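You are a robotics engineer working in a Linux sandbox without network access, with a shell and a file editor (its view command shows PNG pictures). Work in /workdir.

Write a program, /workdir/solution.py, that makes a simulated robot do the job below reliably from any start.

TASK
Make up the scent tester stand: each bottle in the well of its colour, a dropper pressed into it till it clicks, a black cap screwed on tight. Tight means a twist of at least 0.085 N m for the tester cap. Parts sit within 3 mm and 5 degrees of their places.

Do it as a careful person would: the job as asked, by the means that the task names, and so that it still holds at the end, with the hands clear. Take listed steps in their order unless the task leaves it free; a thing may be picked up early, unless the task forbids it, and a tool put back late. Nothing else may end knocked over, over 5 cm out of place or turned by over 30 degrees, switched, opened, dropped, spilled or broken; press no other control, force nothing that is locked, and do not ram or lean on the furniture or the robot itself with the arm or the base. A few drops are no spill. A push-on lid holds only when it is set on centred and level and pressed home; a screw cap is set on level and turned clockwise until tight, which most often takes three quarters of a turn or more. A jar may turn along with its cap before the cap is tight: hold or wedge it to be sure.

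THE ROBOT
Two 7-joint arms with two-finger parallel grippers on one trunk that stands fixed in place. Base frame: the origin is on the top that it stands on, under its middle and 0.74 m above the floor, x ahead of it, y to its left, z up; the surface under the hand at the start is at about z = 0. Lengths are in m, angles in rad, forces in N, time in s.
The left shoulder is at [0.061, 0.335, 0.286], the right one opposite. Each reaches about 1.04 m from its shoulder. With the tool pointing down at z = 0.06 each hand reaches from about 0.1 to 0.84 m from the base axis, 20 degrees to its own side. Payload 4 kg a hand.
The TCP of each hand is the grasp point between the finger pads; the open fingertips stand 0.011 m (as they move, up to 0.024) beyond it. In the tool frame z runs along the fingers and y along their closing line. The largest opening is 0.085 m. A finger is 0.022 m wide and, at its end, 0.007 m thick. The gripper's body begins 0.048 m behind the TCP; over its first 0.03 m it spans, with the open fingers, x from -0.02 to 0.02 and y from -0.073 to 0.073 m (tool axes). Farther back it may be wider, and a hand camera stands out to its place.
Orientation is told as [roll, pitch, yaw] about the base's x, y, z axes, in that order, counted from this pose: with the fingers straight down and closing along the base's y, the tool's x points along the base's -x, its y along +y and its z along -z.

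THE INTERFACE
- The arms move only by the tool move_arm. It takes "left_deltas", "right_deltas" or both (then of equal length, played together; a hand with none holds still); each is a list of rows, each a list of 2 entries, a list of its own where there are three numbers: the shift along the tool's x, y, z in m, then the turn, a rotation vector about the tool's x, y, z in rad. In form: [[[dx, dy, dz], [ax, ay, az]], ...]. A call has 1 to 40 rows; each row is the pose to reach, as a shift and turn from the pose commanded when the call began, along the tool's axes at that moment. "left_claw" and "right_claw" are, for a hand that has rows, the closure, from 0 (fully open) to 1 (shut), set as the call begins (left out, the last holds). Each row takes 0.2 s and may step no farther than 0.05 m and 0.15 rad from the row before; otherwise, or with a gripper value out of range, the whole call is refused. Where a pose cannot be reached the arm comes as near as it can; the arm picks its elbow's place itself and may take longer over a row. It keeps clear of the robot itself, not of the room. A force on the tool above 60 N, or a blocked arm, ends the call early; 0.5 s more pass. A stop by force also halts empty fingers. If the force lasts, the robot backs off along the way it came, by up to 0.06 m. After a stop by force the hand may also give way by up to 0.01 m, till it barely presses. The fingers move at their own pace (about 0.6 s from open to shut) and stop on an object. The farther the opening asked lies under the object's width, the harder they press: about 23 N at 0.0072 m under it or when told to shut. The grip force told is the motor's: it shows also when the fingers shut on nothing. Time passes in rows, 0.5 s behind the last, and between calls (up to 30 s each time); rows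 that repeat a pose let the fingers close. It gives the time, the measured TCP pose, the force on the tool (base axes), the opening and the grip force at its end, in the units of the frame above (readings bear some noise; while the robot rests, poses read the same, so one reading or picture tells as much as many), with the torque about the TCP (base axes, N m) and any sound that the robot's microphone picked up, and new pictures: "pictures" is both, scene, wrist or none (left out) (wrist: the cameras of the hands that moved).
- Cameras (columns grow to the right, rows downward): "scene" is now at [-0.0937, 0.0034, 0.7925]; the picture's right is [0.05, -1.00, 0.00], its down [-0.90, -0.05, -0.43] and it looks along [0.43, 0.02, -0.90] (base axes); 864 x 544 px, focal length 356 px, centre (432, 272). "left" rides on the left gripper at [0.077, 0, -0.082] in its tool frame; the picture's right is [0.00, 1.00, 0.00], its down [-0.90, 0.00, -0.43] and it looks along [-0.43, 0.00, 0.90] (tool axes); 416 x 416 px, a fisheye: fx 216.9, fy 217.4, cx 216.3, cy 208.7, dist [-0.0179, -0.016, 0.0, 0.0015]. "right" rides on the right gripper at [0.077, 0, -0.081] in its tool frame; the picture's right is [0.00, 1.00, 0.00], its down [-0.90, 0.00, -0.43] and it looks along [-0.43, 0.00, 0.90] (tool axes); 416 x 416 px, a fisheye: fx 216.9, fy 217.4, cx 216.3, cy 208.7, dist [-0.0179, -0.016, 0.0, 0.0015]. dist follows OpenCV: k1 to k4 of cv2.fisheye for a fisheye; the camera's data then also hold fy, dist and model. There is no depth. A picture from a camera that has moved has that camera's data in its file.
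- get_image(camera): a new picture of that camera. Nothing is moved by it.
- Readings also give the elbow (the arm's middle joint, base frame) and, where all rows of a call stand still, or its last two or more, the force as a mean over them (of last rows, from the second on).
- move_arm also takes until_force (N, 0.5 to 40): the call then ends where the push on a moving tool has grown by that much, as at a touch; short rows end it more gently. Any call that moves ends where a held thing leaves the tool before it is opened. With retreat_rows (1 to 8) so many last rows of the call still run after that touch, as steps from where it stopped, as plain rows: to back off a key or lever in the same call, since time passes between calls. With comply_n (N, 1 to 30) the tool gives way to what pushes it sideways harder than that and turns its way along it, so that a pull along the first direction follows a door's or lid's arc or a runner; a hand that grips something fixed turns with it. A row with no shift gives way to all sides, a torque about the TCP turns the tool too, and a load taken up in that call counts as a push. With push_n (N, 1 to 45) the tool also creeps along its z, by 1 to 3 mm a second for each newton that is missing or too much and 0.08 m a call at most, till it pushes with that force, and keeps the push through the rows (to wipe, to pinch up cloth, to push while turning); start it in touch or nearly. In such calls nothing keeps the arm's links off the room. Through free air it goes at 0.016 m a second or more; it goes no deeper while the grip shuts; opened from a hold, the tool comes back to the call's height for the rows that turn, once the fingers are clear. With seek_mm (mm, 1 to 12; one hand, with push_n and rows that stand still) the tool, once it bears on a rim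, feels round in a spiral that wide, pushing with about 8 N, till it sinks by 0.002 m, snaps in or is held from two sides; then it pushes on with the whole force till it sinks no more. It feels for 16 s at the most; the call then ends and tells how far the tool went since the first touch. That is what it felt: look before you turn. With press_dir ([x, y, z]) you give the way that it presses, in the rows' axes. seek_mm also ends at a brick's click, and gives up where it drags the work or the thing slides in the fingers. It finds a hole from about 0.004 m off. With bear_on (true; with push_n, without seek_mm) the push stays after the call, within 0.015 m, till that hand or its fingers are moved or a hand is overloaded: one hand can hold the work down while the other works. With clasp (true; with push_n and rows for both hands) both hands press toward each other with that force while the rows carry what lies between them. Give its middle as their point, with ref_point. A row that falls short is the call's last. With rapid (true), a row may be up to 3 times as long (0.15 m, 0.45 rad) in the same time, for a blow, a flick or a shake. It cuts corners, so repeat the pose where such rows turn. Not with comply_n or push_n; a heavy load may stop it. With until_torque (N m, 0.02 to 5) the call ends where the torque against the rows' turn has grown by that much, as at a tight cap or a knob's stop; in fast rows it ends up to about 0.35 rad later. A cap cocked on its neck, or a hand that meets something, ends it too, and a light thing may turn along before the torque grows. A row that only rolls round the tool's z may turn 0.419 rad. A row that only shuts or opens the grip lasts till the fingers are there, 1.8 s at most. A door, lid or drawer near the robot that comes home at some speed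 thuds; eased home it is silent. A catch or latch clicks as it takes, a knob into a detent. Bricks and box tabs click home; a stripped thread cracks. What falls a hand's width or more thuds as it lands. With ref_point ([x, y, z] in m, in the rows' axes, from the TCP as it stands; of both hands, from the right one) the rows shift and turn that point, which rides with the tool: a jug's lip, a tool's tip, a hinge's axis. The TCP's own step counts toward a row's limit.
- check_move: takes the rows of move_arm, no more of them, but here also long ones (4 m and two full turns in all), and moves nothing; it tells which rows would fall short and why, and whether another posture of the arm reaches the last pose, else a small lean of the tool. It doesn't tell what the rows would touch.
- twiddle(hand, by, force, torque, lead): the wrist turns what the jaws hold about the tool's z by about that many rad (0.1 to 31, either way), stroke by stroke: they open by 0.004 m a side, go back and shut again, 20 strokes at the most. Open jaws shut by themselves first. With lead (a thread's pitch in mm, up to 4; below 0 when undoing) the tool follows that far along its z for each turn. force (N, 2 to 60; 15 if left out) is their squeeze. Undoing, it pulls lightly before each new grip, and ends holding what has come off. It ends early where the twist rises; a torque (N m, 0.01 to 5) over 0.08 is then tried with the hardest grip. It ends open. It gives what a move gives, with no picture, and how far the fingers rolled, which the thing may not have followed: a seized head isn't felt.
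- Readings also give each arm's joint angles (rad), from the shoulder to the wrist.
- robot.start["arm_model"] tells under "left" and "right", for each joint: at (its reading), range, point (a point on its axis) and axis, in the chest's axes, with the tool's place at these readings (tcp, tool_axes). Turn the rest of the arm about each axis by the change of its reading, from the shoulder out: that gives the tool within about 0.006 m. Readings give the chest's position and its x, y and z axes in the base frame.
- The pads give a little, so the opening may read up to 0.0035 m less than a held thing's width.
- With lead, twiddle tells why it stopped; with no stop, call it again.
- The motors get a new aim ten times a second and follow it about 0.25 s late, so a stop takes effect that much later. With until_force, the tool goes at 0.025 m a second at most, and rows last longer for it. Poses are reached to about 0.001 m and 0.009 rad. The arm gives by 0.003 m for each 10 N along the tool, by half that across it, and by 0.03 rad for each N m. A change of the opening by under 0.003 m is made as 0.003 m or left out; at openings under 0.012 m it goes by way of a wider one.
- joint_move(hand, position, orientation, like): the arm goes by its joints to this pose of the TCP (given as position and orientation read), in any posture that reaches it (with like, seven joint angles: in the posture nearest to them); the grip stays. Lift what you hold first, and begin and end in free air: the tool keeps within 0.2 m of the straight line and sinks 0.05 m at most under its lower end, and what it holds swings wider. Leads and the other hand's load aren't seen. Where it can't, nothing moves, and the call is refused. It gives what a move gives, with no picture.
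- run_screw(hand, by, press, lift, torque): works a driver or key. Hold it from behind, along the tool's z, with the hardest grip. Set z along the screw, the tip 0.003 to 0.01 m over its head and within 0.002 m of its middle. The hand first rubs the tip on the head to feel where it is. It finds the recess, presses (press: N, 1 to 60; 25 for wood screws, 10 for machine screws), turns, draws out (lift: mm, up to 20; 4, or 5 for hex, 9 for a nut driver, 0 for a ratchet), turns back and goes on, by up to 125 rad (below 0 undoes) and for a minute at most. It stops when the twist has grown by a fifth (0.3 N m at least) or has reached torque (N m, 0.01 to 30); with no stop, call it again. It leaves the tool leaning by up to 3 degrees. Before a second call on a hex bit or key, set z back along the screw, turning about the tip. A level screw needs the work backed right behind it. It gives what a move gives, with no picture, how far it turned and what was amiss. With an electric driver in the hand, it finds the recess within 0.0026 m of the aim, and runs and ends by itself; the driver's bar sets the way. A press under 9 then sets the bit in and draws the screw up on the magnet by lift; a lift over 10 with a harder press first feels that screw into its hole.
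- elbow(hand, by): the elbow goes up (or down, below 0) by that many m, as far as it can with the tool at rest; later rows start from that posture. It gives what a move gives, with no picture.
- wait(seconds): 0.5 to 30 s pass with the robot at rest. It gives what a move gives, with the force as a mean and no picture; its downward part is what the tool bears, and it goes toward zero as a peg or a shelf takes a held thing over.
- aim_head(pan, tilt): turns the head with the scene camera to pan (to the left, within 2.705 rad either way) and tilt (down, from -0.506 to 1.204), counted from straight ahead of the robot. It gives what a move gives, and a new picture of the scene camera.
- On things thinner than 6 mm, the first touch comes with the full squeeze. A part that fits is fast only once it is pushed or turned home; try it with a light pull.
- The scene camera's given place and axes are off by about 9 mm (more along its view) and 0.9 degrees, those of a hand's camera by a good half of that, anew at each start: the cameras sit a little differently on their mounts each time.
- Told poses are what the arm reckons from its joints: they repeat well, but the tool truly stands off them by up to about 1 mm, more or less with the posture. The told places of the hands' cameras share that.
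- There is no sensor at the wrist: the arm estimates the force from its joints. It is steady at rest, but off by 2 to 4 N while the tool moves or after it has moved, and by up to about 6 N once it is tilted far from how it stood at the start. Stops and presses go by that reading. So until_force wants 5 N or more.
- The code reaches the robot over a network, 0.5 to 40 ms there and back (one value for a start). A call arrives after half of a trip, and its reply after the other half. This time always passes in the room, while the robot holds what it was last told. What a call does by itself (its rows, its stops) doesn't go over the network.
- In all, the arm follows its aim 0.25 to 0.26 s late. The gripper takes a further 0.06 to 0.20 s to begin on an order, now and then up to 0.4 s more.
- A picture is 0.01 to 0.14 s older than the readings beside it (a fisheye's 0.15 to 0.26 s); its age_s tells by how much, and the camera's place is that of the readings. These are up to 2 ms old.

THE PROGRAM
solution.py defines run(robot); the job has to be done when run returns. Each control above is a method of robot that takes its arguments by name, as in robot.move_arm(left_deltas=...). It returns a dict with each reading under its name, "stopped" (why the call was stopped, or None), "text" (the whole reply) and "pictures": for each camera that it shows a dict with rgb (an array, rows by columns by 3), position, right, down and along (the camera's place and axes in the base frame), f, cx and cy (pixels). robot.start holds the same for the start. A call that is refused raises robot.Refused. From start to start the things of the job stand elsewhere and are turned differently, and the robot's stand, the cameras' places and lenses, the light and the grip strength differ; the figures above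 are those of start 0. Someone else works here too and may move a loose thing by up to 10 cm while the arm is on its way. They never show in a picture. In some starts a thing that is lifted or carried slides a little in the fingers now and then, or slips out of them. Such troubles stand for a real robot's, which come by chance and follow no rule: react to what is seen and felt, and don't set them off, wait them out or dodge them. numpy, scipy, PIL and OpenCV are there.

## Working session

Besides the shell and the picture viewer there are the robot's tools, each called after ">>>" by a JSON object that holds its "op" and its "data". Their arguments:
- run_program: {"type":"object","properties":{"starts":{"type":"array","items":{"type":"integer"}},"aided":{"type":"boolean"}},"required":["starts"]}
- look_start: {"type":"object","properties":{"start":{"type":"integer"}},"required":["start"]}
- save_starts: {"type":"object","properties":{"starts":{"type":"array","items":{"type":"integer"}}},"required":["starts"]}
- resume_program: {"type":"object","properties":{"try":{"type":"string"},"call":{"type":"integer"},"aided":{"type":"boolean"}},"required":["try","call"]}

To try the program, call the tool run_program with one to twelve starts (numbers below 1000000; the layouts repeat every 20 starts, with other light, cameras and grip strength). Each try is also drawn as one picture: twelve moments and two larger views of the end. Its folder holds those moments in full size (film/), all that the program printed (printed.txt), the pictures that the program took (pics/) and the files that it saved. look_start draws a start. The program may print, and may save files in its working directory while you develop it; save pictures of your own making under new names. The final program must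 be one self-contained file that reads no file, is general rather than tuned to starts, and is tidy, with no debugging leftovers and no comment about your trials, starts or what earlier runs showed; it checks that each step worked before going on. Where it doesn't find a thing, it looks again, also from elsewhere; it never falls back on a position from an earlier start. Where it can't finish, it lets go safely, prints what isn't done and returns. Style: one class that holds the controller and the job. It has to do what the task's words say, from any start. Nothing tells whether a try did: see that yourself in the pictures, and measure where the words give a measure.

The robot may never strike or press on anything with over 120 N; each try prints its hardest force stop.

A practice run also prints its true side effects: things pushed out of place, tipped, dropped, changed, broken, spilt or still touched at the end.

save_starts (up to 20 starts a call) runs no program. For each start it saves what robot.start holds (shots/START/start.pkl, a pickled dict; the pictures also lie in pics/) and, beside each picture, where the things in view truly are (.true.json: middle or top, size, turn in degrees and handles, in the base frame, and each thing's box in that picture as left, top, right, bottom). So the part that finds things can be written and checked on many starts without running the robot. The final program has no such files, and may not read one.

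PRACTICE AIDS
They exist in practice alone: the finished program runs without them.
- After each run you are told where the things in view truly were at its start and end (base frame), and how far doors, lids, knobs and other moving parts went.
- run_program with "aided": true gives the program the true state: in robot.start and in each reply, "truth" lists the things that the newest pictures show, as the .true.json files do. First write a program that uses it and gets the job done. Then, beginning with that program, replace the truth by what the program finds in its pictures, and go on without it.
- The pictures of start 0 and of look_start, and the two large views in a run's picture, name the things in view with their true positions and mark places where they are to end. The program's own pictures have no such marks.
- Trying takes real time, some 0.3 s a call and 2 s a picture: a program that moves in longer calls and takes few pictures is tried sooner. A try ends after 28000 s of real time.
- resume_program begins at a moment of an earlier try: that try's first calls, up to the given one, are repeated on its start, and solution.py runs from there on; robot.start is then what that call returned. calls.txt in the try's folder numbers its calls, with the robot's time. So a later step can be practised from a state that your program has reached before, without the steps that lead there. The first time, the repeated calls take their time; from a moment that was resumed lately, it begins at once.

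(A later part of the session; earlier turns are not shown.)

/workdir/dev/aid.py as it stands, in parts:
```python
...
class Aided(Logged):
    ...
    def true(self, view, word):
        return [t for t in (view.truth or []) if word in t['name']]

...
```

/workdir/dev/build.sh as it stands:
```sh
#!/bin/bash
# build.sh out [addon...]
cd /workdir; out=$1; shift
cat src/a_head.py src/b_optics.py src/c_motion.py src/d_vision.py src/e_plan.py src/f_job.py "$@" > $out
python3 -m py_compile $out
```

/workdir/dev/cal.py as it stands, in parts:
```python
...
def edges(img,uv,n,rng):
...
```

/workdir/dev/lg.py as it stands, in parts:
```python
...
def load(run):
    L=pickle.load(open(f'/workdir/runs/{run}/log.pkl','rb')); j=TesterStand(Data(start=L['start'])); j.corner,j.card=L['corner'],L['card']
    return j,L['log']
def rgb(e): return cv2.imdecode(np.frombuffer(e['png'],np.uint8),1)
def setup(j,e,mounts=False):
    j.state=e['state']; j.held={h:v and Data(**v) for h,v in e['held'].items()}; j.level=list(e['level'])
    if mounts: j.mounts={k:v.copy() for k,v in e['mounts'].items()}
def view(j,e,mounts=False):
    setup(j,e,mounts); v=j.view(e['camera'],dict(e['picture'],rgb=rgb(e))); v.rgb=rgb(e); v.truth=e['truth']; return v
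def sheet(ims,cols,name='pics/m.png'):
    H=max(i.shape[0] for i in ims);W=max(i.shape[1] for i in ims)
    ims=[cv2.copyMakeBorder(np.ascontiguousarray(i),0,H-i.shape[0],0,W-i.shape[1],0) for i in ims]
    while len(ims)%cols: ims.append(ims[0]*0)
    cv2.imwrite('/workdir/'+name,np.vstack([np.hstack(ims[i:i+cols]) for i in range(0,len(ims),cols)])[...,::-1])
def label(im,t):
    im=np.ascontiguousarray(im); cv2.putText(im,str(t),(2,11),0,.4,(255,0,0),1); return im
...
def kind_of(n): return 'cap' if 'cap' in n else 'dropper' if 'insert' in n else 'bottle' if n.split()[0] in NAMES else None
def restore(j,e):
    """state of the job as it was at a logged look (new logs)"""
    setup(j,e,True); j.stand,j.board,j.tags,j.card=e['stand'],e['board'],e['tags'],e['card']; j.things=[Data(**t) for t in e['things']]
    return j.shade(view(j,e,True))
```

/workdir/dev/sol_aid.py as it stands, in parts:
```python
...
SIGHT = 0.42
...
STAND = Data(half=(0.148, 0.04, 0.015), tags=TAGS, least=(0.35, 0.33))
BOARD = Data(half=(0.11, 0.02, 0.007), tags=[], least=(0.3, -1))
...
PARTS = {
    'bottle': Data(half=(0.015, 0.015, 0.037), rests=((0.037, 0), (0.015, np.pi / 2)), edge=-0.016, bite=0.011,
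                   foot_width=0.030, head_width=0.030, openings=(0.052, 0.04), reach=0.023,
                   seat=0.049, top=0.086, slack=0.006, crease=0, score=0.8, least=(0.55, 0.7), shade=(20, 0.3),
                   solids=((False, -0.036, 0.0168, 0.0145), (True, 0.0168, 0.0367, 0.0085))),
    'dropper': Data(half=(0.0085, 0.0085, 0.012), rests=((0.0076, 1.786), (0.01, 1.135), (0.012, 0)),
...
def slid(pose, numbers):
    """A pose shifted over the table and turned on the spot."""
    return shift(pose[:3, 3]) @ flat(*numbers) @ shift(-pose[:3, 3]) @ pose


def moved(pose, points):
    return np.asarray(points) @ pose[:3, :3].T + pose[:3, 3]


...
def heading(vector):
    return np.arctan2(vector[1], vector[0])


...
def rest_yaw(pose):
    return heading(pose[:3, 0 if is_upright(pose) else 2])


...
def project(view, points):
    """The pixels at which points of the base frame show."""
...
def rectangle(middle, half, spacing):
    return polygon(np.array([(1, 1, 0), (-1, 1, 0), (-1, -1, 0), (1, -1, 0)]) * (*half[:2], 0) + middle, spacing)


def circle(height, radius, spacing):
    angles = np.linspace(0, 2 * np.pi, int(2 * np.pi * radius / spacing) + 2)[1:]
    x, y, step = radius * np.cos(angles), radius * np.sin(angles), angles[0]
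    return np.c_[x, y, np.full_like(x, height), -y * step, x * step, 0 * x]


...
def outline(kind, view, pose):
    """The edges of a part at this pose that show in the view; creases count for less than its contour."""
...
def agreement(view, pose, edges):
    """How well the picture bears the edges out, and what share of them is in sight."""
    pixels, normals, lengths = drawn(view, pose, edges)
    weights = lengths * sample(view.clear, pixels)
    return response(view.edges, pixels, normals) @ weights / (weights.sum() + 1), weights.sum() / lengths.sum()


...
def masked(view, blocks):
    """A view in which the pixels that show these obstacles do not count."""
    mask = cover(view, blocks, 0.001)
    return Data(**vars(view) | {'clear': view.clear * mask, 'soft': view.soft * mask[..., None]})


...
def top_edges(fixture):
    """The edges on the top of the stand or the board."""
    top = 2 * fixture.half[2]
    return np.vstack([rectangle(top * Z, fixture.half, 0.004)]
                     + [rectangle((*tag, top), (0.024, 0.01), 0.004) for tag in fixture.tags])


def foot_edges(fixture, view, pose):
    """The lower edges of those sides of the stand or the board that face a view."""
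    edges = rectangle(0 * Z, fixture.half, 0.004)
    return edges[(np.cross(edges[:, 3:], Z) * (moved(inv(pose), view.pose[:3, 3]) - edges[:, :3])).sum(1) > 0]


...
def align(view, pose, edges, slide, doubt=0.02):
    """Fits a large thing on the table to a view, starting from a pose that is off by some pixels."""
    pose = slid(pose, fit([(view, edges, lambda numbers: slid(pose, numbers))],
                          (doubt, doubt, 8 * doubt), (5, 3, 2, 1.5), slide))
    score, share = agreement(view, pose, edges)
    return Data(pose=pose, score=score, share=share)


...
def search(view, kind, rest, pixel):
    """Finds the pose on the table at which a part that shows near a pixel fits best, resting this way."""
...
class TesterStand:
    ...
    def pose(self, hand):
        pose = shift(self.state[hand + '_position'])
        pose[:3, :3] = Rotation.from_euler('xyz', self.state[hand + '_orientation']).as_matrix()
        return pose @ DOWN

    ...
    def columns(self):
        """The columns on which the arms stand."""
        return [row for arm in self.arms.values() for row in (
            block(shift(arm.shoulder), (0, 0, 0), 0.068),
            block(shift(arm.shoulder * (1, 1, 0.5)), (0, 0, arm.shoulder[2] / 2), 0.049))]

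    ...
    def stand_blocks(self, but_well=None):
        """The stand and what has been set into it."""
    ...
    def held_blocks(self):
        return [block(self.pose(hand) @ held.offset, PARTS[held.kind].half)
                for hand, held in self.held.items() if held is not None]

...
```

```bash
cd /workdir; awk '$1>=325 && $1<=352' runs/016_start203/trace.txt | cut -c1-250; echo; awk '$1>=835 && $1<=935' runs/016_start207/trace.txt | cut -c1-220; echo; awk '$1>=525 && $1<=575' runs/016_start201/trace.txt | grep -v "swing<" | cut -c1-220
```

```text
  325.2 LOOK 41 left close_in
  325.2 PLAN bottle [0.22, 0.496, 0.037] left well 4 cost 1.17 lean 15 open 0.052 pass False off [0.0046, 0.0, 0.0216]
  327.4    glide<reach<go_on l dt 2.2 [0.2208, 0.4971, 0.107] w 0.0526 F [-1.2, 0.7, 1.1] q [-0.92, 0.36, 0.01, 2.26, -0.14, 0.77, -0.22]   
  327.4 PICK bottle sandalwood tester well 4 err [-0.1, 0.4, 0.0] clues [-3.87, -0.06, 3.93] yaw 73 -107.0
  329.8    glide<feel_to<pick l dt 2.4 [0.2206, 0.4974, 0.0599] w 0.0526 F [0.6, 0.5, 2.3] q [-0.92, 0.5, 0.0, 2.31, -0.16, 0.59, -0.2]  {'until_force': 10.0} 
  330.9    set_opening<pick<pick l dt 1.1 [0.2208, 0.4975, 0.0598] w 0.0299 F [0.4, 0.1, 1.9] q [-0.92, 0.5, 0.01, 2.3, -0.16, 0.59, -0.21]   
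  332.4    glide<reach<pick l dt 1.5 [0.2204, 0.4965, 0.1796] w 0.0299 F [-2.3, -0.2, -0.2] q [-0.88, 0.19, 0.05, 2.15, -0.11, 1.04, -0.27]   
  333.4 LOOK 42 left pick
  333.4 HELD left bottle 1 change [-0.1, 0.0, -0.2] err [-0.3, -0.3, 0.7] tilt 0.1 0
  337.6    swing<travel<attempt l dt 4.2 [0.3717, 0.1228, 0.1794] w 0.0299 F [-0.2, 0.3, -0.2] q [0.38, 0.39, -0.02, 1.85, -0.25, 1.04, -0.88] dq 0.02  
  338.6 LOOK 43 left line_up
  338.6 HELD left bottle 1 change [-0.1, 0.0, -0.2] err [0.4, -0.4, 0.9] tilt 0.3 1
  340.1    glide<reach<go_on l dt 1.5 [0.3705, 0.1233, 0.11] w 0.0299 F [-4.5, -1.9, 15.9] q [0.38, 0.52, -0.03, 1.92, -0.27, 0.86, -0.84]   
  340.1 SETBACK RuntimeError('the left hand fell short: None') ['advance', 'insert', 'insert', 'line_up', 'line_up', 'go_on', 'reach']
  341.3    glide<rise<recover l dt 1.2 [0.3705, 0.1247, 0.1755] w 0.0299 F [-0.6, 0.0, 0.4] q [0.39, 0.4, -0.02, 1.85, -0.24, 1.04, -0.89]   
  343.9    swing<travel<attempt l dt 2.6 [0.3114, 0.1553, 0.2097] w 0.0299 F [-1.6, 0.0, 1.6] q [0.43, 0.24, -0.08, 1.95, -0.1, 1.12, -0.22] dq 0.02  
  349.5    swing<travel<attempt l dt 5.6 [0.3689, 0.1228, 0.1796] w 0.0299 F [-1.2, 0.1, 0.2] q [0.8, 0.29, -0.0, 2.02, 0.35, 0.83, 1.48] dq 0.01  
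  350.5 LOOK 44 left line_up
  350.5 HELD left bottle 1 change [1.1, -0.0, 4.1] err [-0.3, 0.4, 0.8] tilt 0.1 3

  836.5    swing<travel<attempt r dt 4.8 [0.3511, -0.0996, 0.2697] w 0.0852 F [0.2, 0.9, 0.9] q [0.62, 0.19, -0.06, 1.77, 0.01, 1.18, 1.41] dq 0.06  
  837.5 LOOK 104 right look_at
  837.5 FOLLOW board 102 [0.1, -0.2, 0.0]
  837.5 PLAN cap [0.193, -0.145, 0.013] left well 1 cost -0.11 lean 0 open 0.043 pass True off [0.014, 0.0, 0.0148]
  842.1    swing<park<travel r dt 4.6 [0.3802, -0.4277, 0.5712] w 0.0852 F [0.7, 2.2, -1.3] q [-0.26, -0.25, 0.02, 1.35, 0.02, 1.5, 1.4] dq 0.04  
  846.7    swing<travel<attempt l dt 4.6 [0.2064, -0.1484, 0.1798] w 0.0428 F [-1.3, -0.2, -1.6] q [1.28, 0.56, 0.01, 1.52, 0.0, 1.06, 2.06] dq 0.01  
  847.8 LOOK 105 left close_in
  852.7    swing<park<travel l dt 4.9 [0.3806, 0.4279, 0.5707] w 0.0428 F [-2.1, -0.1, -1.2] q [-0.3, -0.25, 0.0, 1.35, -0.0, 1.5, 2.06] dq 0.01  
  857.4    swing<travel<attempt r dt 4.7 [0.427, -0.2191, 0.4204] w 0.0852 F [0.8, -1.0, 0.5] q [0.13, -0.03, -0.16, 1.56, -0.0, 1.34, 0.01] dq 0.18  
  862.2    swing<travel<attempt r dt 4.8 [0.2966, -0.0451, 0.2693] w 0.0852 F [1.5, 0.2, 1.3] q [0.85, 0.19, -0.03, 1.77, 0.01, 1.18, -1.4] dq 0.03  
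  863.2 LOOK 106 right look_at
  868.2    swing<travel<attempt r dt 5.0 [0.326, -0.0709, 0.2698] w 0.0852 F [-0.3, -0.1, 0.1] q [0.73, 0.19, -0.06, 1.77, 0.02, 1.18, -0.0] dq 0.04  
  872.9    swing<travel<attempt r dt 4.7 [0.3511, -0.0997, 0.2694] w 0.0852 F [1.2, 1.0, -0.9] q [0.64, 0.19, -0.03, 1.77, 0.0, 1.18, 1.42] dq 0.03  
  873.9 LOOK 107 right look_at
  873.9 FOLLOW board 105 [0.0, 0.2, 0.0]
  873.9 PLAN cap [0.192, -0.145, 0.013] left well 2 cost -0.22 lean 0 open 0.043 pass True off [0.014, -0.0, 0.0148]
  878.1    swing<park<travel r dt 4.2 [0.3807, -0.4276, 0.5706] w 0.0852 F [1.0, 0.9, -1.5] q [-0.27, -0.25, 0.02, 1.35, 0.01, 1.5, 1.41] dq 0.03  
  882.8    swing<travel<attempt l dt 4.7 [0.2063, -0.1482, 0.1795] w 0.0428 F [0.5, -0.4, -0.3] q [1.26, 0.56, -0.01, 1.51, 0.0, 1.07, 2.08] dq 0.01  
  883.8 LOOK 108 left close_in
  888.7    swing<park<travel l dt 4.9 [0.3808, 0.4282, 0.5707] w 0.0428 F [-1.5, 0.6, -1.8] q [-0.29, -0.25, 0.01, 1.35, 0.0, 1.5, 2.08] dq 0.01  
  893.4    swing<travel<attempt r dt 4.7 [0.4275, -0.2184, 0.4212] w 0.0852 F [1.1, -0.8, 0.8] q [0.13, -0.03, -0.16, 1.56, 0.0, 1.34, 0.01] dq 0.17  
  898.2    swing<travel<attempt r dt 4.8 [0.2962, -0.0451, 0.2694] w 0.0852 F [2.8, 0.0, 0.3] q [0.84, 0.19, -0.04, 1.77, 0.0, 1.18, -1.4] dq 0.04  
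  899.2 LOOK 109 right look_at
  904.2    swing<travel<attempt r dt 5.0 [0.3249, -0.0702, 0.2694] w 0.0852 F [-1.2, 0.3, -0.1] q [0.72, 0.2, -0.06, 1.77, 0.01, 1.18, -0.0] dq 0.04  
  908.9    swing<travel<attempt r dt 4.7 [0.3511, -0.0992, 0.2697] w 0.0852 F [0.7, 0.6, -0.2] q [0.63, 0.19, -0.04, 1.77, 0.01, 1.18, 1.41] dq 0.04  
  910.0 LOOK 110 right look_at
  910.0 FOLLOW board 108 [-0.3, -0.4, 0.0]
  910.0 PLAN cap [0.193, -0.146, 0.013] left well 2 cost -0.22 lean 0 open 0.043 pass True off [0.014, -0.0, 0.0148]
  910.0 SETBACK RuntimeError('no hand got over a cap') ['advance', 'close_in']
  910.0 PLAN cap [0.347, 0.072, 0.013] left well 2 cost -0.24 lean 0 open 0.043 pass True off [0.014, -0.0, 0.0148]
  914.6    swing<park<travel r dt 4.6 [0.3805, -0.4287, 0.5714] w 0.0852 F [0.9, 2.0, -1.1] q [-0.25, -0.25, 0.03, 1.35, 0.01, 1.5, 1.41] dq 0.05  
  919.3    swing<travel<attempt l dt 4.7 [0.3446, 0.0858, 0.1801] w 0.0428 F [-0.7, -0.5, -0.2] q [0.69, 0.32, -0.02, 1.93, 0.01, 0.9, 0.68] dq 0.02  
  920.3 LOOK 111 left close_in
  920.3 PLAN cap [0.346, 0.069, 0.013] left well 2 cost -0.27 lean 0 open 0.043 pass True off [0.014, 0.0, 0.0148]
  922.2    glide<reach<go_on l dt 1.9 [0.3437, 0.0818, 0.0608] w 0.0428 F [-1.7, 0.3, 0.3] q [0.69, 0.56, -0.03, 2.07, 0.02, 0.51, 0.66]   
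  923.2 LOOK 112 left close_in
  923.2 PLAN cap [0.346, 0.069, 0.013] left well 2 cost -0.25 lean 0 open 0.043 pass True off [0.014, 0.0, 0.0148]
  924.5    glide<reach<go_on l dt 1.3 [0.3438, 0.0823, 0.0606] w 0.0428 F [-1.7, -1.0, -0.2] q [0.7, 0.56, -0.02, 2.07, 0.03, 0.52, 0.65]   
  924.5 PICK cap tester cap well None err [-0.0, 0.8, 0.1] clues [2.03, -11.29, -0.0] yaw -80 100.0
  926.3    glide<feel_to<pick l dt 1.8 [0.3439, 0.0832, 0.0274] w 0.0428 F [-1.0, -0.6, -0.4] q [0.7, 0.64, -0.02, 2.09, 0.03, 0.42, 0.64]  {'until_force': 10.0} 
  927.9    set_opening<pick<pick l dt 1.6 [0.3437, 0.0833, 0.0273] w 0.0256 F [-0.7, -0.7, -0.6] q [0.7, 0.64, -0.02, 2.09, 0.03, 0.42, 0.64]   
  929.4    glide<reach<pick l dt 1.5 [0.3443, 0.0835, 0.1808] w 0.0256 F [-1.8, -0.8, -0.1] q [0.66, 0.32, -0.06, 1.92, 0.02, 0.9, 0.67]   
  930.5 LOOK 113 left pick
  930.5 HELD left cap 1 change [0.0, 0.0, -0.3] err [0.7, -0.3, -0.6] tilt 89.9 90

  529.5    set_opening<close_in<advance r dt 1.0 [0.5088, -0.4169, 0.1801] w 0.0397 F [0.0, 0.7, 0.3] q [-0.19, 0.48, 0.01, 1.66, -0.01, 1.0, 0.2]   
  530.5 LOOK 71 right close_in
  530.5 PLAN dropper [0.509, -0.417, 0.012] right well None cost 5.89 lean 0 open 0.039 pass False off [-0.0, 0.0, 0.0187]
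  537.9 LOOK 72 right close_in
  537.9 PLAN dropper [0.509, -0.417, 0.012] right well None cost 5.80 lean 0 open 0.039 pass False off [-0.0, 0.0, 0.0187]
  540.5    glide<reach<go_on r dt 2.6 [0.5081, -0.4168, 0.0793] w 0.0397 F [-0.2, 0.5, 1.1] q [-0.21, 0.64, -0.02, 1.78, 0.02, 0.73, 1.74]   
  541.5 LOOK 73 right close_in
  541.5 PLAN dropper [0.516, -0.424, 0.012] right well None cost 5.30 lean 0 open 0.039 pass False off [0.0, 0.0, 0.0187]
  543.8    glide<reach<go_on r dt 2.3 [0.5165, -0.4233, 0.0786] w 0.0397 F [-0.1, 1.1, 1.0] q [-0.23, 0.65, -0.03, 1.75, 0.02, 0.74, 1.76]   
  543.8 PICK dropper dropper insert well None err [-3.1, -3.4, -5.0] clues [-0.16, -0.05, 38.62] yaw -0 -45.0
  546.2    glide<feel_to<pick r dt 2.4 [0.5158, -0.4241, 0.0308] w 0.0397 F [0.1, 1.1, 1.4] q [-0.23, 0.74, -0.03, 1.78, 0.03, 0.61, 1.75]  {'until_force': 10.0} 
  547.2    set_opening<pick<pick r dt 1.0 [0.5158, -0.4241, 0.0307] w 0.0241 F [0.2, 0.9, 1.4] q [-0.23, 0.74, -0.03, 1.78, 0.03, 0.61, 1.75]   
  548.1    set_opening<pick<pick r dt 0.9 [0.5159, -0.4243, 0.0306] w 0.0391 F [0.5, 0.7, -0.3] q [-0.22, 0.74, -0.02, 1.79, 0.03, 0.61, 1.75]   
  548.1 SETBACK RuntimeError('the grip on the dropper is 24.1 mm wide') ['advance', 'pick', 'pick']
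  549.8    glide<rise<recover r dt 1.7 [0.5158, -0.4242, 0.1808] w 0.0391 F [0.8, -0.8, 0.6] q [-0.22, 0.49, -0.03, 1.64, 0.02, 1.01, 1.76]   
  552.0    set_opening<look_at<look_over r dt 1.2 [0.5161, -0.4632, 0.1799] w 0.0853 F [0.6, 0.8, -0.5] q [-0.3, 0.51, -0.02, 1.6, 0.01, 1.02, 1.84]   
  553.0 LOOK 74 right look_at
  553.0 PLAN dropper [0.525, -0.429, 0.008] right well 1 cost 0.89 lean 12 open 0.028 pass True off [0.0175, 0.0, 0.0187]
  560.9    set_opening<close_in<advance r dt 1.3 [0.5127, -0.4281, 0.1794] w 0.0281 F [0.3, -0.6, 0.2] q [-0.2, 0.63, 0.01, 1.41, 0.02, 1.31, 0.11]   
  562.0 LOOK 75 right close_in
  562.0 PLAN dropper [0.525, -0.427, 0.008] right well 1 cost 0.75 lean 12 open 0.028 pass True off [0.0175, -0.0, 0.0187]
  564.6    glide<reach<go_on r dt 2.6 [0.5116, -0.4254, 0.0624] w 0.0281 F [0.1, 0.3, 0.2] q [-0.19, 0.79, 0.01, 1.54, 0.01, 1.02, 0.1]   
  565.6 LOOK 76 right close_in
  565.6 PLAN dropper [0.525, -0.429, 0.008] right well 1 cost 0.77 lean 12 open 0.028 pass True off [0.0175, 0.0, 0.0187]
  568.1    glide<reach<go_on r dt 2.5 [0.5126, -0.4286, 0.0629] w 0.0281 F [0.0, 0.9, 0.8] q [-0.19, 0.8, 0.01, 1.53, 0.04, 1.04, 0.13]   
  568.1 PICK dropper dropper insert well None err [0.4, -0.4, 0.8] clues [26.67, -1.1, -5.84] yaw -2 -54.0
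  570.0    glide<feel_to<pick r dt 1.9 [0.5124, -0.4283, 0.0297] w 0.0281 F [0.4, 0.3, 1.9] q [-0.19, 0.85, 0.01, 1.55, 0.04, 0.96, 0.13]  {'until_force': 10.0} 
  570.9    set_opening<pick<pick r dt 0.9 [0.5124, -0.4282, 0.0297] w 0.0107 F [0.6, -0.4, 0.9] q [-0.19, 0.85, 0.0, 1.55, 0.04, 0.96, 0.13]   
  572.4    glide<reach<pick r dt 1.5 [0.5112, -0.4289, 0.1804] w 0.0107 F [-0.7, 1.2, -1.5] q [-0.2, 0.62, 0.0, 1.42, 0.03, 1.3, 0.15]   
  573.5 LOOK 77 right pick
  573.5 HELD right dropper 1 change [-0.0, 0.0, -0.1] err [0.5, -0.3, -0.4] tilt 102.1 102
```

```bash
cd /workdir/dev; cat lg.py; cd ..; dev/build.sh dev/sol.py; grep -n "FOLLOW" runs/016_start*/trace.txt | sed 's/runs\/016_start//; s/\/trace.txt//' | cut -c1-120
```

```text
import sys,pickle,glob; sys.path.insert(0,'/workdir/dev')
from sol import *
def load(run):
    L=pickle.load(open(f'/workdir/runs/{run}/log.pkl','rb')); j=TesterStand(Data(start=L['start'])); j.corner,j.card=L['corner'],L['card']
    return j,L['log']
def rgb(e): return cv2.imdecode(np.frombuffer(e['png'],np.uint8),1)
def setup(j,e,mounts=False):
    j.state=e['state']; j.held={h:v and Data(**v) for h,v in e['held'].items()}; j.level=list(e['level'])
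    if mounts: j.mounts={k:v.copy() for k,v in e['mounts'].items()}
def view(j,e,mounts=False):
    setup(j,e,mounts); v=j.view(e['camera'],dict(e['picture'],rgb=rgb(e))); v.rgb=rgb(e); v.truth=e['truth']; return v
def sheet(ims,cols,name='pics/m.png'):
    H=max(i.shape[0] for i in ims);W=max(i.shape[1] for i in ims)
    ims=[cv2.copyMakeBorder(np.ascontiguousarray(i),0,H-i.shape[0],0,W-i.shape[1],0) for i in ims]
    while len(ims)%cols: ims.append(ims[0]*0)
    cv2.imwrite('/workdir/'+name,np.vstack([np.hstack(ims[i:i+cols]) for i in range(0,len(ims),cols)])[...,::-1])
def label(im,t):
    im=np.ascontiguousarray(im); cv2.putText(im,str(t),(2,11),0,.4,(255,0,0),1); return im
if __name__=='__main__':
    j,L=load(sys.argv[1]); sheet([label(rgb(L[int(i)]),f"{i} {L[int(i)]['tag']}") for i in sys.argv[2:]],4)
def loaded(run):
    j,L=load(run); vars(j).update(pickle.load(open(f'/workdir/runs/{run}/cal.pkl','rb'))); return j,L
NAMES = ['jasmine', 'orange', 'apple', 'peony', 'sandalwood']
def kind_of(n): return 'cap' if 'cap' in n else 'dropper' if 'insert' in n else 'bottle' if n.split()[0] in NAMES else None
def restore(j,e):
    """state of the job as it was at a logged look (new logs)"""
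    setup(j,e,True); j.stand,j.board,j.tags,j.card=e['stand'],e['board'],e['tags'],e['card']; j.things=[Data(**t) for t in e['things']]
    return j.shade(view(j,e,True))
200:150:  259.2 FOLLOW stand 33 [-0.7, 36.1, 0.0]
201:150:  253.3 FOLLOW stand 33 [35.9, 0.8, 0.0]
203:60:  141.9 FOLLOW stand 17 [69.8, 53.9, 0.0]
206:57:  144.0 FOLLOW stand 17 [-36.8, 31.8, 0.0]
207:154:  277.3 FOLLOW stand 33 [35.3, -4.4, 0.0]
207:490:  729.2 FOLLOW board 93 [1.1, -0.1, 0.0]
207:502:  765.3 FOLLOW board 96 [-0.2, -0.1, 0.0]
207:514:  801.4 FOLLOW board 99 [0.3, 0.1, 0.0]
207:526:  837.5 FOLLOW board 102 [0.1, -0.2, 0.0]
207:538:  873.9 FOLLOW board 105 [0.0, 0.2, 0.0]
207:550:  910.0 FOLLOW board 108 [-0.3, -0.4, 0.0]
207:679: 1205.3 FOLLOW board 129 [0.9, 0.2, 0.0]
207:691: 1241.2 FOLLOW board 132 [-0.2, 0.2, 0.0]
208:155:  274.8 FOLLOW stand 33 [-37.3, 66.2, 0.0]
210:328:  477.1 FOLLOW stand 67 [-91.0, -18.0, 0.0]
212:237:  377.1 FOLLOW stand 49 [0.5, -0.5, 0.0]
212:321:  510.0 FOLLOW stand 67 [-21.6, -50.7, 0.0]
214:368:  602.5 FOLLOW stand 85 [-38.9, -33.1, 0.0]
215:288:  464.0 FOLLOW stand 58 [63.7, 26.9, 0.0]
217:60:  167.1 FOLLOW stand 17 [-72.2, 64.9, 0.0]
219:316:  470.5 FOLLOW stand 66 [-47.4, -26.5, 0.0]
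```

```bash
cd /workdir/dev; export OMP_NUM_THREADS=1; cat > t_x.py <<'E'
from lg import *
ims=[]
def dr(im,v,pose,edges,col):
    px=project(v,moved(pose,edges[:,:3]))
    for p in px: cv2.circle(im,(int(p[0]),int(p[1])),0,col,-1)
j,L=load('016_start207')
for i in (105,129):
    v=restore(j,L[i]); im=np.ascontiguousarray(v.rgb.copy())
    vv=masked(v,j.stand_blocks()+j.held_blocks()+j.columns()); e=top_edges(BOARD)
    f=align(vv,j.board,np.vstack([e,foot_edges(BOARD,vv,j.board)]),3,doubt=0.0005).pose
    print(i,agreement(vv,j.board,e),agreement(vv,f,e),norm(j.board[:3,3]-v.pose[:3,3]),j.board[:2,3])
    ims.append(label(v.rgb.copy(),i)); dr(im,v,f,e,(255,0,0)); ims.append(label(im,i))
j,L=load('016_start203')
for i in (43,44):
    v=restore(j,L[i]); im=np.ascontiguousarray(v.rgb.copy()); dr(im,v,j.stand,top_edges(STAND),(255,0,0)); ims.append(label(im,i))
    print(i,j.stand[:2,3],heading(j.stand[:3,0]),[(t['name'],t['centre'],t['yaw'],t['tilt']) for t in L[i]['truth'] if kind_of(t['name']) in('bottle',None)], j.level)
    print([(t.kind,t.pose[:3,3].round(3)) for t in j.things])
j,L=load('016_start201')
for i in (71,73):
    ims.append(label(rgb(L[i]),i))
sheet(ims,4)
E
python3 t_x.py
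```

```text
105 (np.float64(0.21295596609017156), np.float64(0.6678021567314533)) (np.float64(0.224828990222534), np.float64(0.6700076785588286)) 0.33830213256363306 [ 0.33126544 -0.06510482]
129 (np.float64(0.2746229925642561), np.float64(0.6945450500895183)) (np.float64(0.2493821819820604), np.float64(0.6964646741644207)) 0.33710842931432733 [ 0.33025036 -0.06555185]
43 [0.28270327 0.05376567] 0.6219896330334712 [('tester stand', [0.282, 0.054, 0.015], 36.0, 0), ('jasmine tester', [0.362, 0.158, 0.067], 106.0, 0), ('orange tester', [0.234, 0.025, 0.049], 126.0, 0), ('apple tester', [0.279, 0.058, 0.049], -54.0, 0), ('peony tester', [0.325, 0.091, 0.049], -144.0, 0), ('sandalwood tester', [0.371, 0.123, 0.157], -145.0, 1)] [0, 1, 1, 1, 0]
[('cap', array([ 0.549, -0.249,  0.013])), ('cap', array([ 0.414, -0.348,  0.013])), ('dropper', array([ 0.337, -0.39 ,  0.008])), ('dropper', array([ 0.284, -0.334,  0.008])), ('cap', array([ 0.371, -0.248,  0.013])), ('cap', array([ 0.213, -0.205,  0.013])), ('dropper', array([0.472, 0.255, 0.01 ])), ('cap', array([ 0.507, -0.005,  0.013])), ('dropper', array([ 0.314, -0.094,  0.008])), ('dropper', array([0.482, 0.184, 0.008])), ('dropper', array([0.505, 0.101, 0.008]))]
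44 [0.28235351 0.05373741] 0.6254826500933703 [('tester stand', [0.282, 0.054, 0.015], 36.0, 0), ('jasmine tester', [0.363, 0.158, 0.067], 106.0, 0), ('orange tester', [0.234, 0.025, 0.049], 126.0, 0), ('apple tester', [0.279, 0.058, 0.049], -54.0, 0), ('peony tester', [0.325, 0.091, 0.049], -144.0, 0), ('sandalwood tester', [0.37, 0.124, 0.153], 36.0, 3)] [0, 1, 1, 1, 0]
[('cap', array([ 0.549, -0.249,  0.013])), ('cap', array([ 0.414, -0.348,  0.013])), ('dropper', array([ 0.337, -0.39 ,  0.008])), ('dropper', array([ 0.284, -0.334,  0.008])), ('cap', array([ 0.371, -0.248,  0.013])), ('cap', array([ 0.213, -0.205,  0.013])), ('dropper', array([0.472, 0.255, 0.01 ])), ('cap', array([ 0.507, -0.005,  0.013])), ('dropper', array([ 0.314, -0.094,  0.008])), ('dropper', array([0.482, 0.184, 0.008])), ('dropper', array([0.505, 0.101, 0.008]))]
```

View /workdir/pics/m.png

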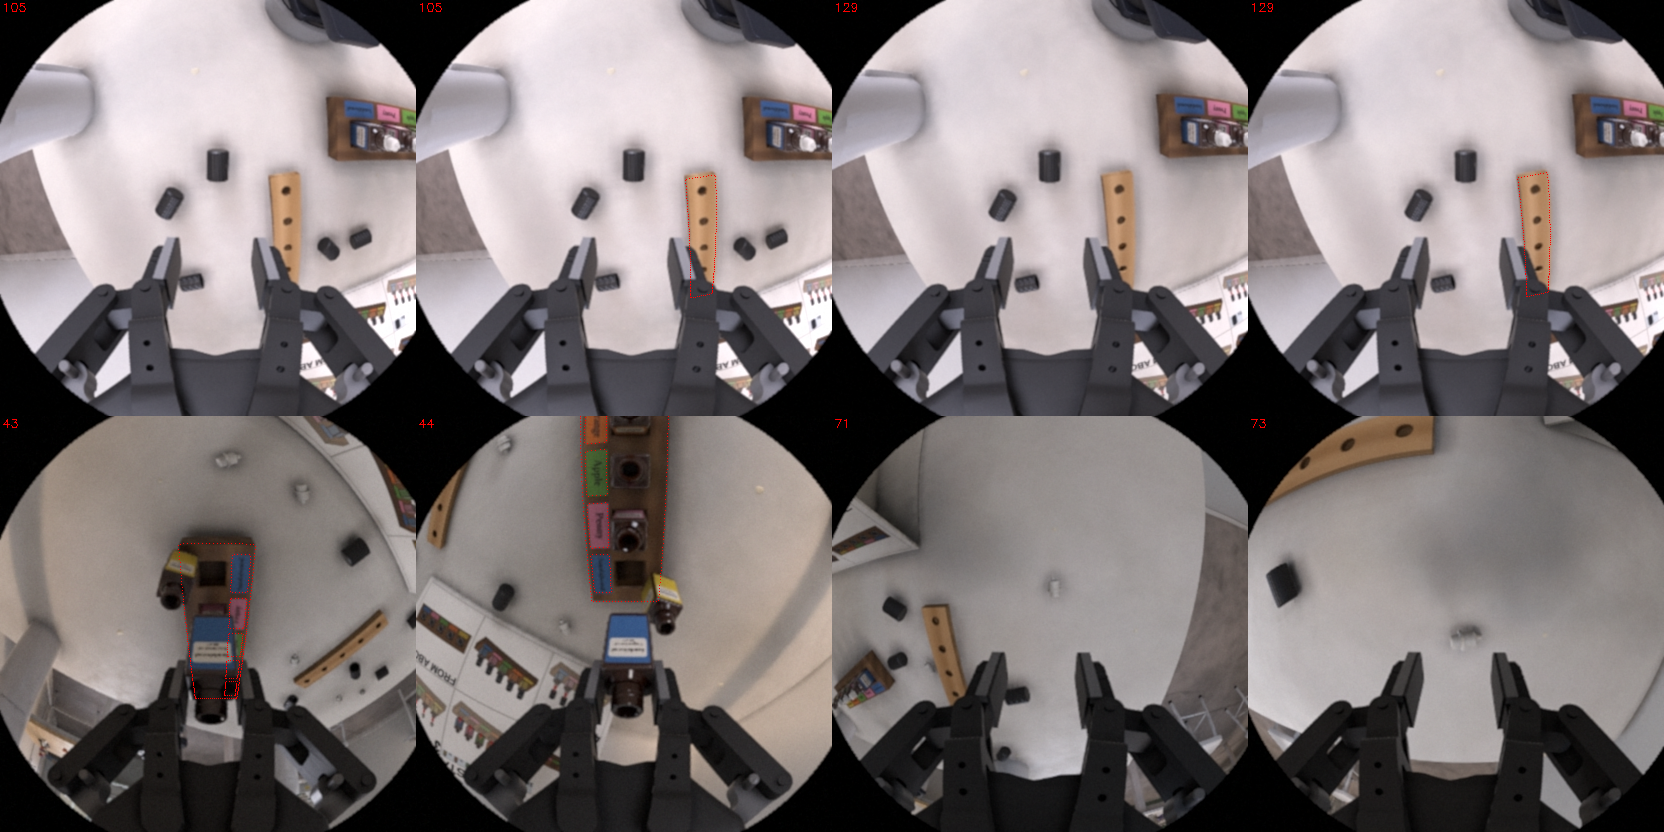

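```bash
cd /workdir/dev; export OMP_NUM_THREADS=1; cat > t_x.py <<'E'
from lg import *
ims=[]
def crop(v,c,items,r=40,k=5):
    c=np.int32(c); im=cv2.resize(cv2.copyMakeBorder(v.rgb,r,r,r,r,0)[c[1]:c[1]+2*r,c[0]:c[0]+2*r],None,fx=k,fy=k,interpolation=cv2.INTER_CUBIC)
    im=np.ascontiguousarray(im)
    for pose,edges,col in items:
        px=(project(v,moved(pose,edges[:,:3]))-c+r+0.5)*k
        for p in px: cv2.circle(im,(int(p[0]),int(p[1])),1,col,-1)
    return im
j,L=load('016_start207')
v=restore(j,L[105]); e=top_edges(BOARD)
ims.append(crop(v,(285,205),[(j.board,e,(255,0,0)),(j.board,foot_edges(BOARD,v,j.board),(0,0,255))]))
print([t for t in L[105]['truth'] if 'board' in t['name']], j.board[:2,3], np.degrees(heading(j.board[:3,0])))
j,L=load('016_start201')
for i in range(len(L)):
    ts=[t for t in L[i]['truth'] or [] if kind_of(t['name'])=='dropper' and norm(np.array(t['centre'][:2])-(0.52,-0.425))<0.02]
    if not ts or i>74 or L[i]['stand'] is None or L[i]['tags'] is None: continue
    v=restore(j,L[i]); p=np.array(ts[0]['centre']); d=norm(p-v.pose[:3,3])
    if d>0.42: continue
    px=project(v,p)
    rs=[search(v,'dropper',rest,px) for rest in PARTS['dropper'].rests]
    known=[t for t in j.things if norm(t.pose[:2,3]-p[:2])<0.03]
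    print(i,L[i]['tag'],round(d,2),ts[0]['yaw'],[(round(r.worth,2),round(r.lead,2),round(r.sure,2),round(np.degrees(rest_yaw(r.pose)))) for r in rs],[(t.pose[:3,3].round(3),t.clues.round(1)) for t in known])
    if i>=71:
        if known:
            rs2=[search(v,'dropper',rest,project(v,known[0].pose[:3,3])) for rest in PARTS['dropper'].rests]
            print('   from known',[(round(r.worth,2),round(r.lead,2),round(r.sure,2),round(np.degrees(rest_yaw(r.pose)))) for r in rs2])
            rs=rs2
        ims.append(crop(v,px,[(rs[0].pose,outline('dropper',v,rs[0].pose),(255,0,0)),(rs[2].pose,outline('dropper',v,rs[2].pose),(0,0,255))],25,8))
sheet(ims,5)
E
python3 t_x.py; grep -n "dropper \[0.5[0-2]" ../runs/016_start201/trace.txt | head -5
```

```text
[] [ 0.33126544 -0.06510482] 0.17918291188075997
43 close_in 0.35 -45.0 [(np.float64(-0.0), np.float32(0.07), np.float64(-0.0), -63), (np.float64(-0.0), np.float32(0.05), np.float64(-0.0), -27), (np.float64(-0.0), np.float32(1.0), np.float64(-0.0), 0)] [(array([ 0.509, -0.417,  0.012]), array([0. , 0. , 8.9]))]
44 close_in 0.28 -45.0 [(np.float64(-0.0), np.float32(1.0), np.float64(-0.0), 0), (np.float64(-0.0), np.float32(1.0), np.float64(-0.0), 0), (np.float64(-0.0), np.float32(1.0), np.float64(-0.0), 0)] [(array([ 0.509, -0.417,  0.012]), array([0. , 0. , 8.9]))]
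45 pick 0.35 -45.0 [(np.float64(-0.0), np.float32(0.0), np.float64(-0.0), -45), (np.float64(-0.0), np.float32(0.0), np.float64(-0.0), 54), (np.float64(-0.0), np.float32(1.0), np.float64(-0.0), 0)] [(array([ 0.509, -0.417,  0.012]), array([0. , 0. , 8.9]))]
52 close_in 0.24 -45.0 [(np.float64(0.98), np.float32(0.47), np.float32(1.0), 7), (np.float64(0.65), np.float32(0.28), np.float32(1.0), 12), (np.float64(0.31), np.float32(1.0), np.float32(1.0), 0)] [(array([ 0.509, -0.417,  0.012]), array([0. , 0. , 8.9]))]
53 close_in 0.13 -45.0 [(np.float64(1.51), np.float32(0.43), np.float32(1.0), 7), (np.float64(0.51), np.float32(0.19), np.float32(1.0), -161), (np.float64(0.47), np.float32(1.0), np.float32(1.0), 0)] [(array([ 0.509, -0.417,  0.012]), array([0. , 0. , 8.9])), (array([ 0.513, -0.428,  0.008]), array([ 8.6,  1. , -1.9]))]
54 pick 0.24 -45.0 [(np.float64(0.93), np.float32(0.37), np.float32(1.0), 0), (np.float64(0.67), np.float32(0.41), np.float32(1.0), 8), (np.float64(0.2), np.float32(1.0), np.float32(1.0), 0)] [(array([ 0.509, -0.417,  0.012]), array([0. , 0. , 8.9])), (array([ 0.514, -0.427,  0.008]), array([26.9,  3.2, -5.9]))]
59 line_up 0.41 -45.0 [(np.float64(0.02), np.float32(0.1), np.float64(0.04), 19), (np.float64(0.27), np.float32(0.06), np.float32(0.83), 36), (np.float64(0.27), np.float32(1.0), np.float32(0.86), 0)] [(array([ 0.509, -0.417,  0.012]), array([0. , 0. , 8.9])), (array([ 0.514, -0.427,  0.008]), array([26.9,  3.2, -5.9]))]
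60 line_up 0.39 -45.0 [(np.float64(0.34), np.float32(0.03), np.float64(0.9), -170), (np.float64(0.36), np.float32(0.24), np.float32(1.0), 8), (np.float64(0.58), np.float32(1.0), np.float32(1.0), 0)] [(array([ 0.509, -0.417,  0.012]), array([0. , 0. , 8.9])), (array([ 0.514, -0.427,  0.008]), array([26.9,  3.2, -5.9]))]
61 close_in 0.38 -45.0 [(np.float64(0.66), np.float32(0.07), np.float32(1.0), -170), (np.float64(0.59), np.float32(0.1), np.float32(1.0), 46), (np.float64(0.39), np.float32(1.0), np.float32(1.0), 0)] [(array([ 0.509, -0.417,  0.012]), array([0. , 0. , 8.9])), (array([ 0.514, -0.427,  0.008]), array([26.9,  3.2, -5.9]))]
62 close_in 0.4 -45.0 [(np.float64(0.7), np.float32(0.09), np.float32(1.0), -125), (np.float64(0.62), np.float32(0.03), np.float32(1.0), 100), (np.float64(0.26), np.float32(1.0), np.float32(1.0), 0)] [(array([ 0.509, -0.417,  0.012]), array([0. , 0. , 8.9])), (array([ 0.514, -0.427,  0.008]), array([13.8,  2. , -2.7]))]
63 close_in 0.34 -45.0 [(np.float64(0.0), np.float32(0.14), np.float64(0.0), -10), (np.float64(0.0), np.float32(0.17), np.float32(0.0), -26), (np.float64(0.0), np.float32(1.0), np.float64(0.0), 0)] [(array([ 0.509, -0.417,  0.012]), array([-0.3, -0.1,  4.6]))]
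64 pick 0.4 -45.0 [(np.float64(0.58), np.float32(0.02), np.float32(1.0), 11), (np.float64(0.5), np.float32(0.05), np.float32(1.0), -171), (np.float64(0.22), np.float32(1.0), np.float32(1.0), 0)] [(array([ 0.509, -0.417,  0.012]), array([-0.3, -0.1,  4.6]))]
71 close_in 0.26 -45.0 [(np.float64(0.9), np.float32(0.32), np.float32(1.0), 9), (np.float64(0.45), np.float32(0.09), np.float32(1.0), 7), (np.float64(0.32), np.float32(1.0), np.float32(1.0), 0)] [(array([ 0.509, -0.417,  0.012]), array([-0.3, -0.1,  4.6]))]
   from known [(np.float64(1.02), np.float32(0.29), np.float32(1.0), 6), (np.float64(0.48), np.float32(0.04), np.float32(1.0), 5), (np.float64(0.41), np.float32(1.0), np.float32(1.0), 0)]
72 close_in 0.26 -45.0 [(np.float64(0.53), np.float32(0.07), np.float32(1.0), 4), (np.float64(0.45), np.float32(0.16), np.float32(1.0), 21), (np.float64(0.25), np.float32(1.0), np.float32(1.0), 0)] [(array([ 0.509, -0.417,  0.012]), array([-0.3, -0.1,  4.6])), (array([ 0.513, -0.429,  0.008]), array([ 5.2,  1. , -1.1]))]
   from known [(np.float64(0.59), np.float32(0.13), np.float32(1.0), 9), (np.float64(0.41), np.float32(0.11), np.float32(1.0), 18), (np.float64(0.24), np.float32(1.0), np.float32(1.0), 0)]
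73 close_in 0.17 -45.0 [(np.float64(0.83), np.float32(0.45), np.float32(1.0), 2), (np.float64(0.54), np.float32(0.14), np.float32(1.0), -177), (np.float64(0.26), np.float32(1.0), np.float32(1.0), 0)] [(array([ 0.509, -0.417,  0.012]), array([-0.3, -0.1,  4.6])), (array([ 0.514, -0.429,  0.008]), array([ 4.2,  0.6, -0.9]))]
   from known [(np.float64(0.79), np.float32(0.33), np.float32(1.0), 2), (np.float64(0.53), np.float32(0.2), np.float32(1.0), -178), (np.float64(0.19), np.float32(1.0), np.float32(1.0), 0)]
74 look_at 0.25 -54.0 [(np.float64(0.84), np.float32(0.49), np.float32(1.0), -5), (np.float64(0.47), np.float32(0.34), np.float32(1.0), 2), (np.float64(0.28), np.float32(1.0), np.float32(1.0), 0)] []
241:  369.0 PLAN dropper [0.515, -0.371, 0.008] right well 4 cost 0.93 lean 12 open 0.028 pass True off [0.0175, 0.0, 0.0187]
246:  380.0 PLAN dropper [0.515, -0.37, 0.008] right well 4 cost 0.75 lean 12 open 0.028 pass True off [0.0175, -0.0, 0.0187]
249:  384.1 PLAN dropper [0.515, -0.37, 0.008] right well 4 cost 0.77 lean 12 open 0.028 pass True off [0.0175, 0.0, 0.0187]
342:  524.6 PLAN dropper [0.509, -0.417, 0.012] right well None cost 5.36 lean 0 open 0.039 pass False off [0.0, -0.0, 0.0187]
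346:  530.5 PLAN dropper [0.509, -0.417, 0.012] right well None cost 5.89 lean 0 open 0.039 pass False off [-0.0, 0.0, 0.0187]
```

View /workdir/pics/m.png

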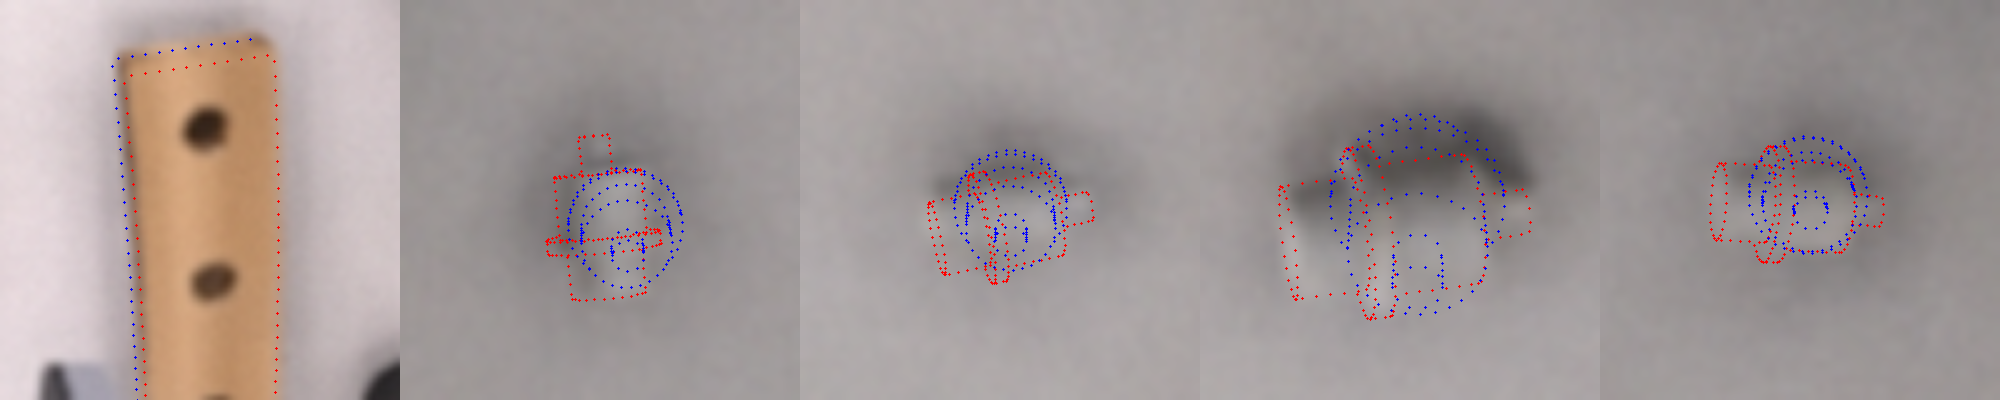

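```bash
cd /workdir/dev; export OMP_NUM_THREADS=1; cat > t_f2.py <<'E'
from lg import *
rng=np.random.default_rng(1)
def contour(fixture, view, pose):
    edges = rectangle(0 * Z, fixture.half, 0.004)
    edges[:, 2] = 2 * fixture.half[2] * ((np.cross(edges[:, 3:], Z) * (moved(inv(pose), view.pose[:3, 3]) - edges[:, :3])).sum(1) < 0)
    return edges
out=[]
for run in sys.argv[1:]:
    j,L=load(run)
    for i,e in enumerate(L):
        if e['tags'] is None or e['board'] is None or e['tag'] not in('close_in','set_down','look_at'): continue
        setup(j,e,True)
        eye=(j.pose(e['camera'])@e['mounts'][e['camera']])[:3,3]
        if norm(e['board'][:3,3]-eye)>SIGHT: continue
        v=restore(j,e); vv=masked(v,j.stand_blocks()+j.held_blocks()+j.columns())
        for k in range(3):
            a=rng.uniform(0,7); d=rng.uniform(0.02,0.1)*(k>0)
            pose=slid(j.board,(d*np.cos(a),d*np.sin(a),rng.uniform(-.3,.3)*(k>0)))
            ed=top_edges(BOARD)
            if agreement(vv,pose,ed)[1]<0.35 or norm(pose[:3,3]-eye)>SIGHT: continue
            f=align(vv,pose,np.vstack([ed,foot_edges(BOARD,vv,pose)]),3,doubt=0.0005).pose
            out.append((k>0,agreement(vv,f,ed)[0],agreement(vv,f,contour(BOARD,vv,f))[0],agreement(vv,f,np.vstack([ed,foot_edges(BOARD,vv,f)]))[0]))
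pickle.dump(out,open('/tmp/f2_%s.pkl'%sys.argv[1],'wb'))
E
(python3 t_f2.py 016_start200 016_start201 016_start203 016_start206 016_start207 016_start208 &
python3 t_f2.py 016_start210 016_start212 016_start214 016_start215 016_start217 016_start219; wait)
python3 - <<'E'
import pickle,numpy as np
o=np.array(pickle.load(open('/tmp/f2_016_start200.pkl','rb'))+pickle.load(open('/tmp/f2_016_start210.pkl','rb')),float)
for c,n in ((1,'top'),(2,'contour'),(3,'both')):
    print(n,'true',(o[:,0]==0).sum(),np.percentile(o[o[:,0]==0,c],[0,1,2,5,20,50]).round(2),'moved',np.percentile(o[o[:,0]==1,c],[50,80,90,95,99,100]).round(2))
m=o[:,1:3].max(1);print(np.percentile(m[o[:,0]==0],[0,1,2,5,20,50]).round(2),np.percentile(m[o[:,0]==1],[50,80,90,95,99,100]).round(2))
E
```

```text
top true 275 [0.21 0.24 0.29 0.49 0.66 0.84] moved [0.01 0.06 0.1  0.15 0.4  0.83]
contour true 275 [0.02 0.17 0.27 0.41 0.6  0.74] moved [0.   0.05 0.09 0.14 0.35 0.69]
both true 275 [0.35 0.38 0.4  0.51 0.63 0.76] moved [0.01 0.05 0.07 0.12 0.28 0.78]
[0.49 0.54 0.56 0.57 0.68 0.85] [0.02 0.07 0.11 0.16 0.4  0.83]
```

```bash
cd /workdir/dev; export OMP_NUM_THREADS=1; cat > t_f3.py <<'E'
from lg import *
rng=np.random.default_rng(1)
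out=[]
for run in sys.argv[1:]:
    j,L=load(run)
    st=[t for e in L for t in e['truth'] or [] if 'stand' in t['name']][0]
    for i,e in enumerate(L):
        if e['tags'] is None or e['tag'] not in('close_in','set_down','look_at','line_up') or i%2: continue
        if norm(e['stand'][:2,3]-st['centre'][:2])>0.003: continue
        setup(j,e,True)
        eye=(j.pose(e['camera'])@e['mounts'][e['camera']])[:3,3]
        if norm(e['stand'][:3,3]-eye)>SIGHT: continue
        v=restore(j,e); true=j.stand
        for k in range(2):
            a=rng.uniform(0,7); d=rng.uniform(0.01,0.1)*(k>0)
            j.stand=pose=slid(true,(d*np.cos(a),d*np.sin(a),rng.uniform(-.3,.3)*(k>0)*rng.integers(2)))
            vv=masked(v,j.stand_blocks()[1:]+j.held_blocks()+j.columns())
            ed=top_edges(STAND)
            if agreement(vv,pose,ed)[1]<0.35 or norm(pose[:3,3]-eye)>SIGHT: continue
            both=np.vstack([ed,foot_edges(STAND,vv,pose)])
            f=align(vv,pose,both,3,doubt=0.0005).pose
            out.append((k>0,agreement(vv,f,ed)[0],agreement(vv,f,ed[ed[:,3]==0])[0],agreement(vv,f,both)[0],agreement(vv,f,both[both[:,3]==0])[0],norm(f[:2,3]-true[:2,3])))
pickle.dump(out,open('/tmp/f3_%s.pkl'%sys.argv[1],'wb'))
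E
(python3 t_f3.py 016_start200 016_start201 016_start203 016_start206 016_start207 016_start208 &
python3 t_f3.py 016_start210 016_start212 016_start214 016_start215 016_start217 016_start219; wait)
python3 - <<'E'
import pickle,numpy as np
o=np.array(pickle.load(open('/tmp/f3_016_start200.pkl','rb'))+pickle.load(open('/tmp/f3_016_start210.pkl','rb')),float)
o=o[(o[:,0]==0)|(o[:,5]>0.003)]
for c,n in ((1,'top'),(2,'cross'),(3,'both'),(4,'bothcross')):
    print(n,'true',(o[:,0]==0).sum(),np.percentile(o[o[:,0]==0,c],[0,1,2,5,20,50]).round(2),'moved',np.percentile(o[o[:,0]==1,c],[50,80,90,95,99,100]).round(2))
for a,b,ta,tb in ((1,2,.35,.33),(3,4,.33,.3),(3,2,.33,.33)):
    ok=(o[:,a]>ta)&(o[:,b]>tb); print(a,b,'false alarms',(~ok&(o[:,0]==0)).sum(),'missed',(ok&(o[:,0]==1)).sum(),o[ok&(o[:,0]==1),5].round(3))
E
```

```text
top true 264 [0.43 0.49 0.52 0.57 0.67 0.79] moved [0.02 0.1  0.19 0.28 0.49 0.66]
cross true 264 [0.37 0.5  0.56 0.67 0.91 1.09] moved [0.01 0.08 0.13 0.2  0.48 0.64]
both true 264 [0.41 0.47 0.49 0.51 0.61 0.74] moved [0.03 0.11 0.17 0.25 0.49 0.73]
bothcross true 264 [0.4  0.53 0.54 0.6  0.84 1.08] moved [0.01 0.08 0.13 0.19 0.48 0.64]
1 2 false alarms 0 missed 1 [0.056]
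3 4 false alarms 0 missed 0 []
3 2 false alarms 0 missed 0 []
```

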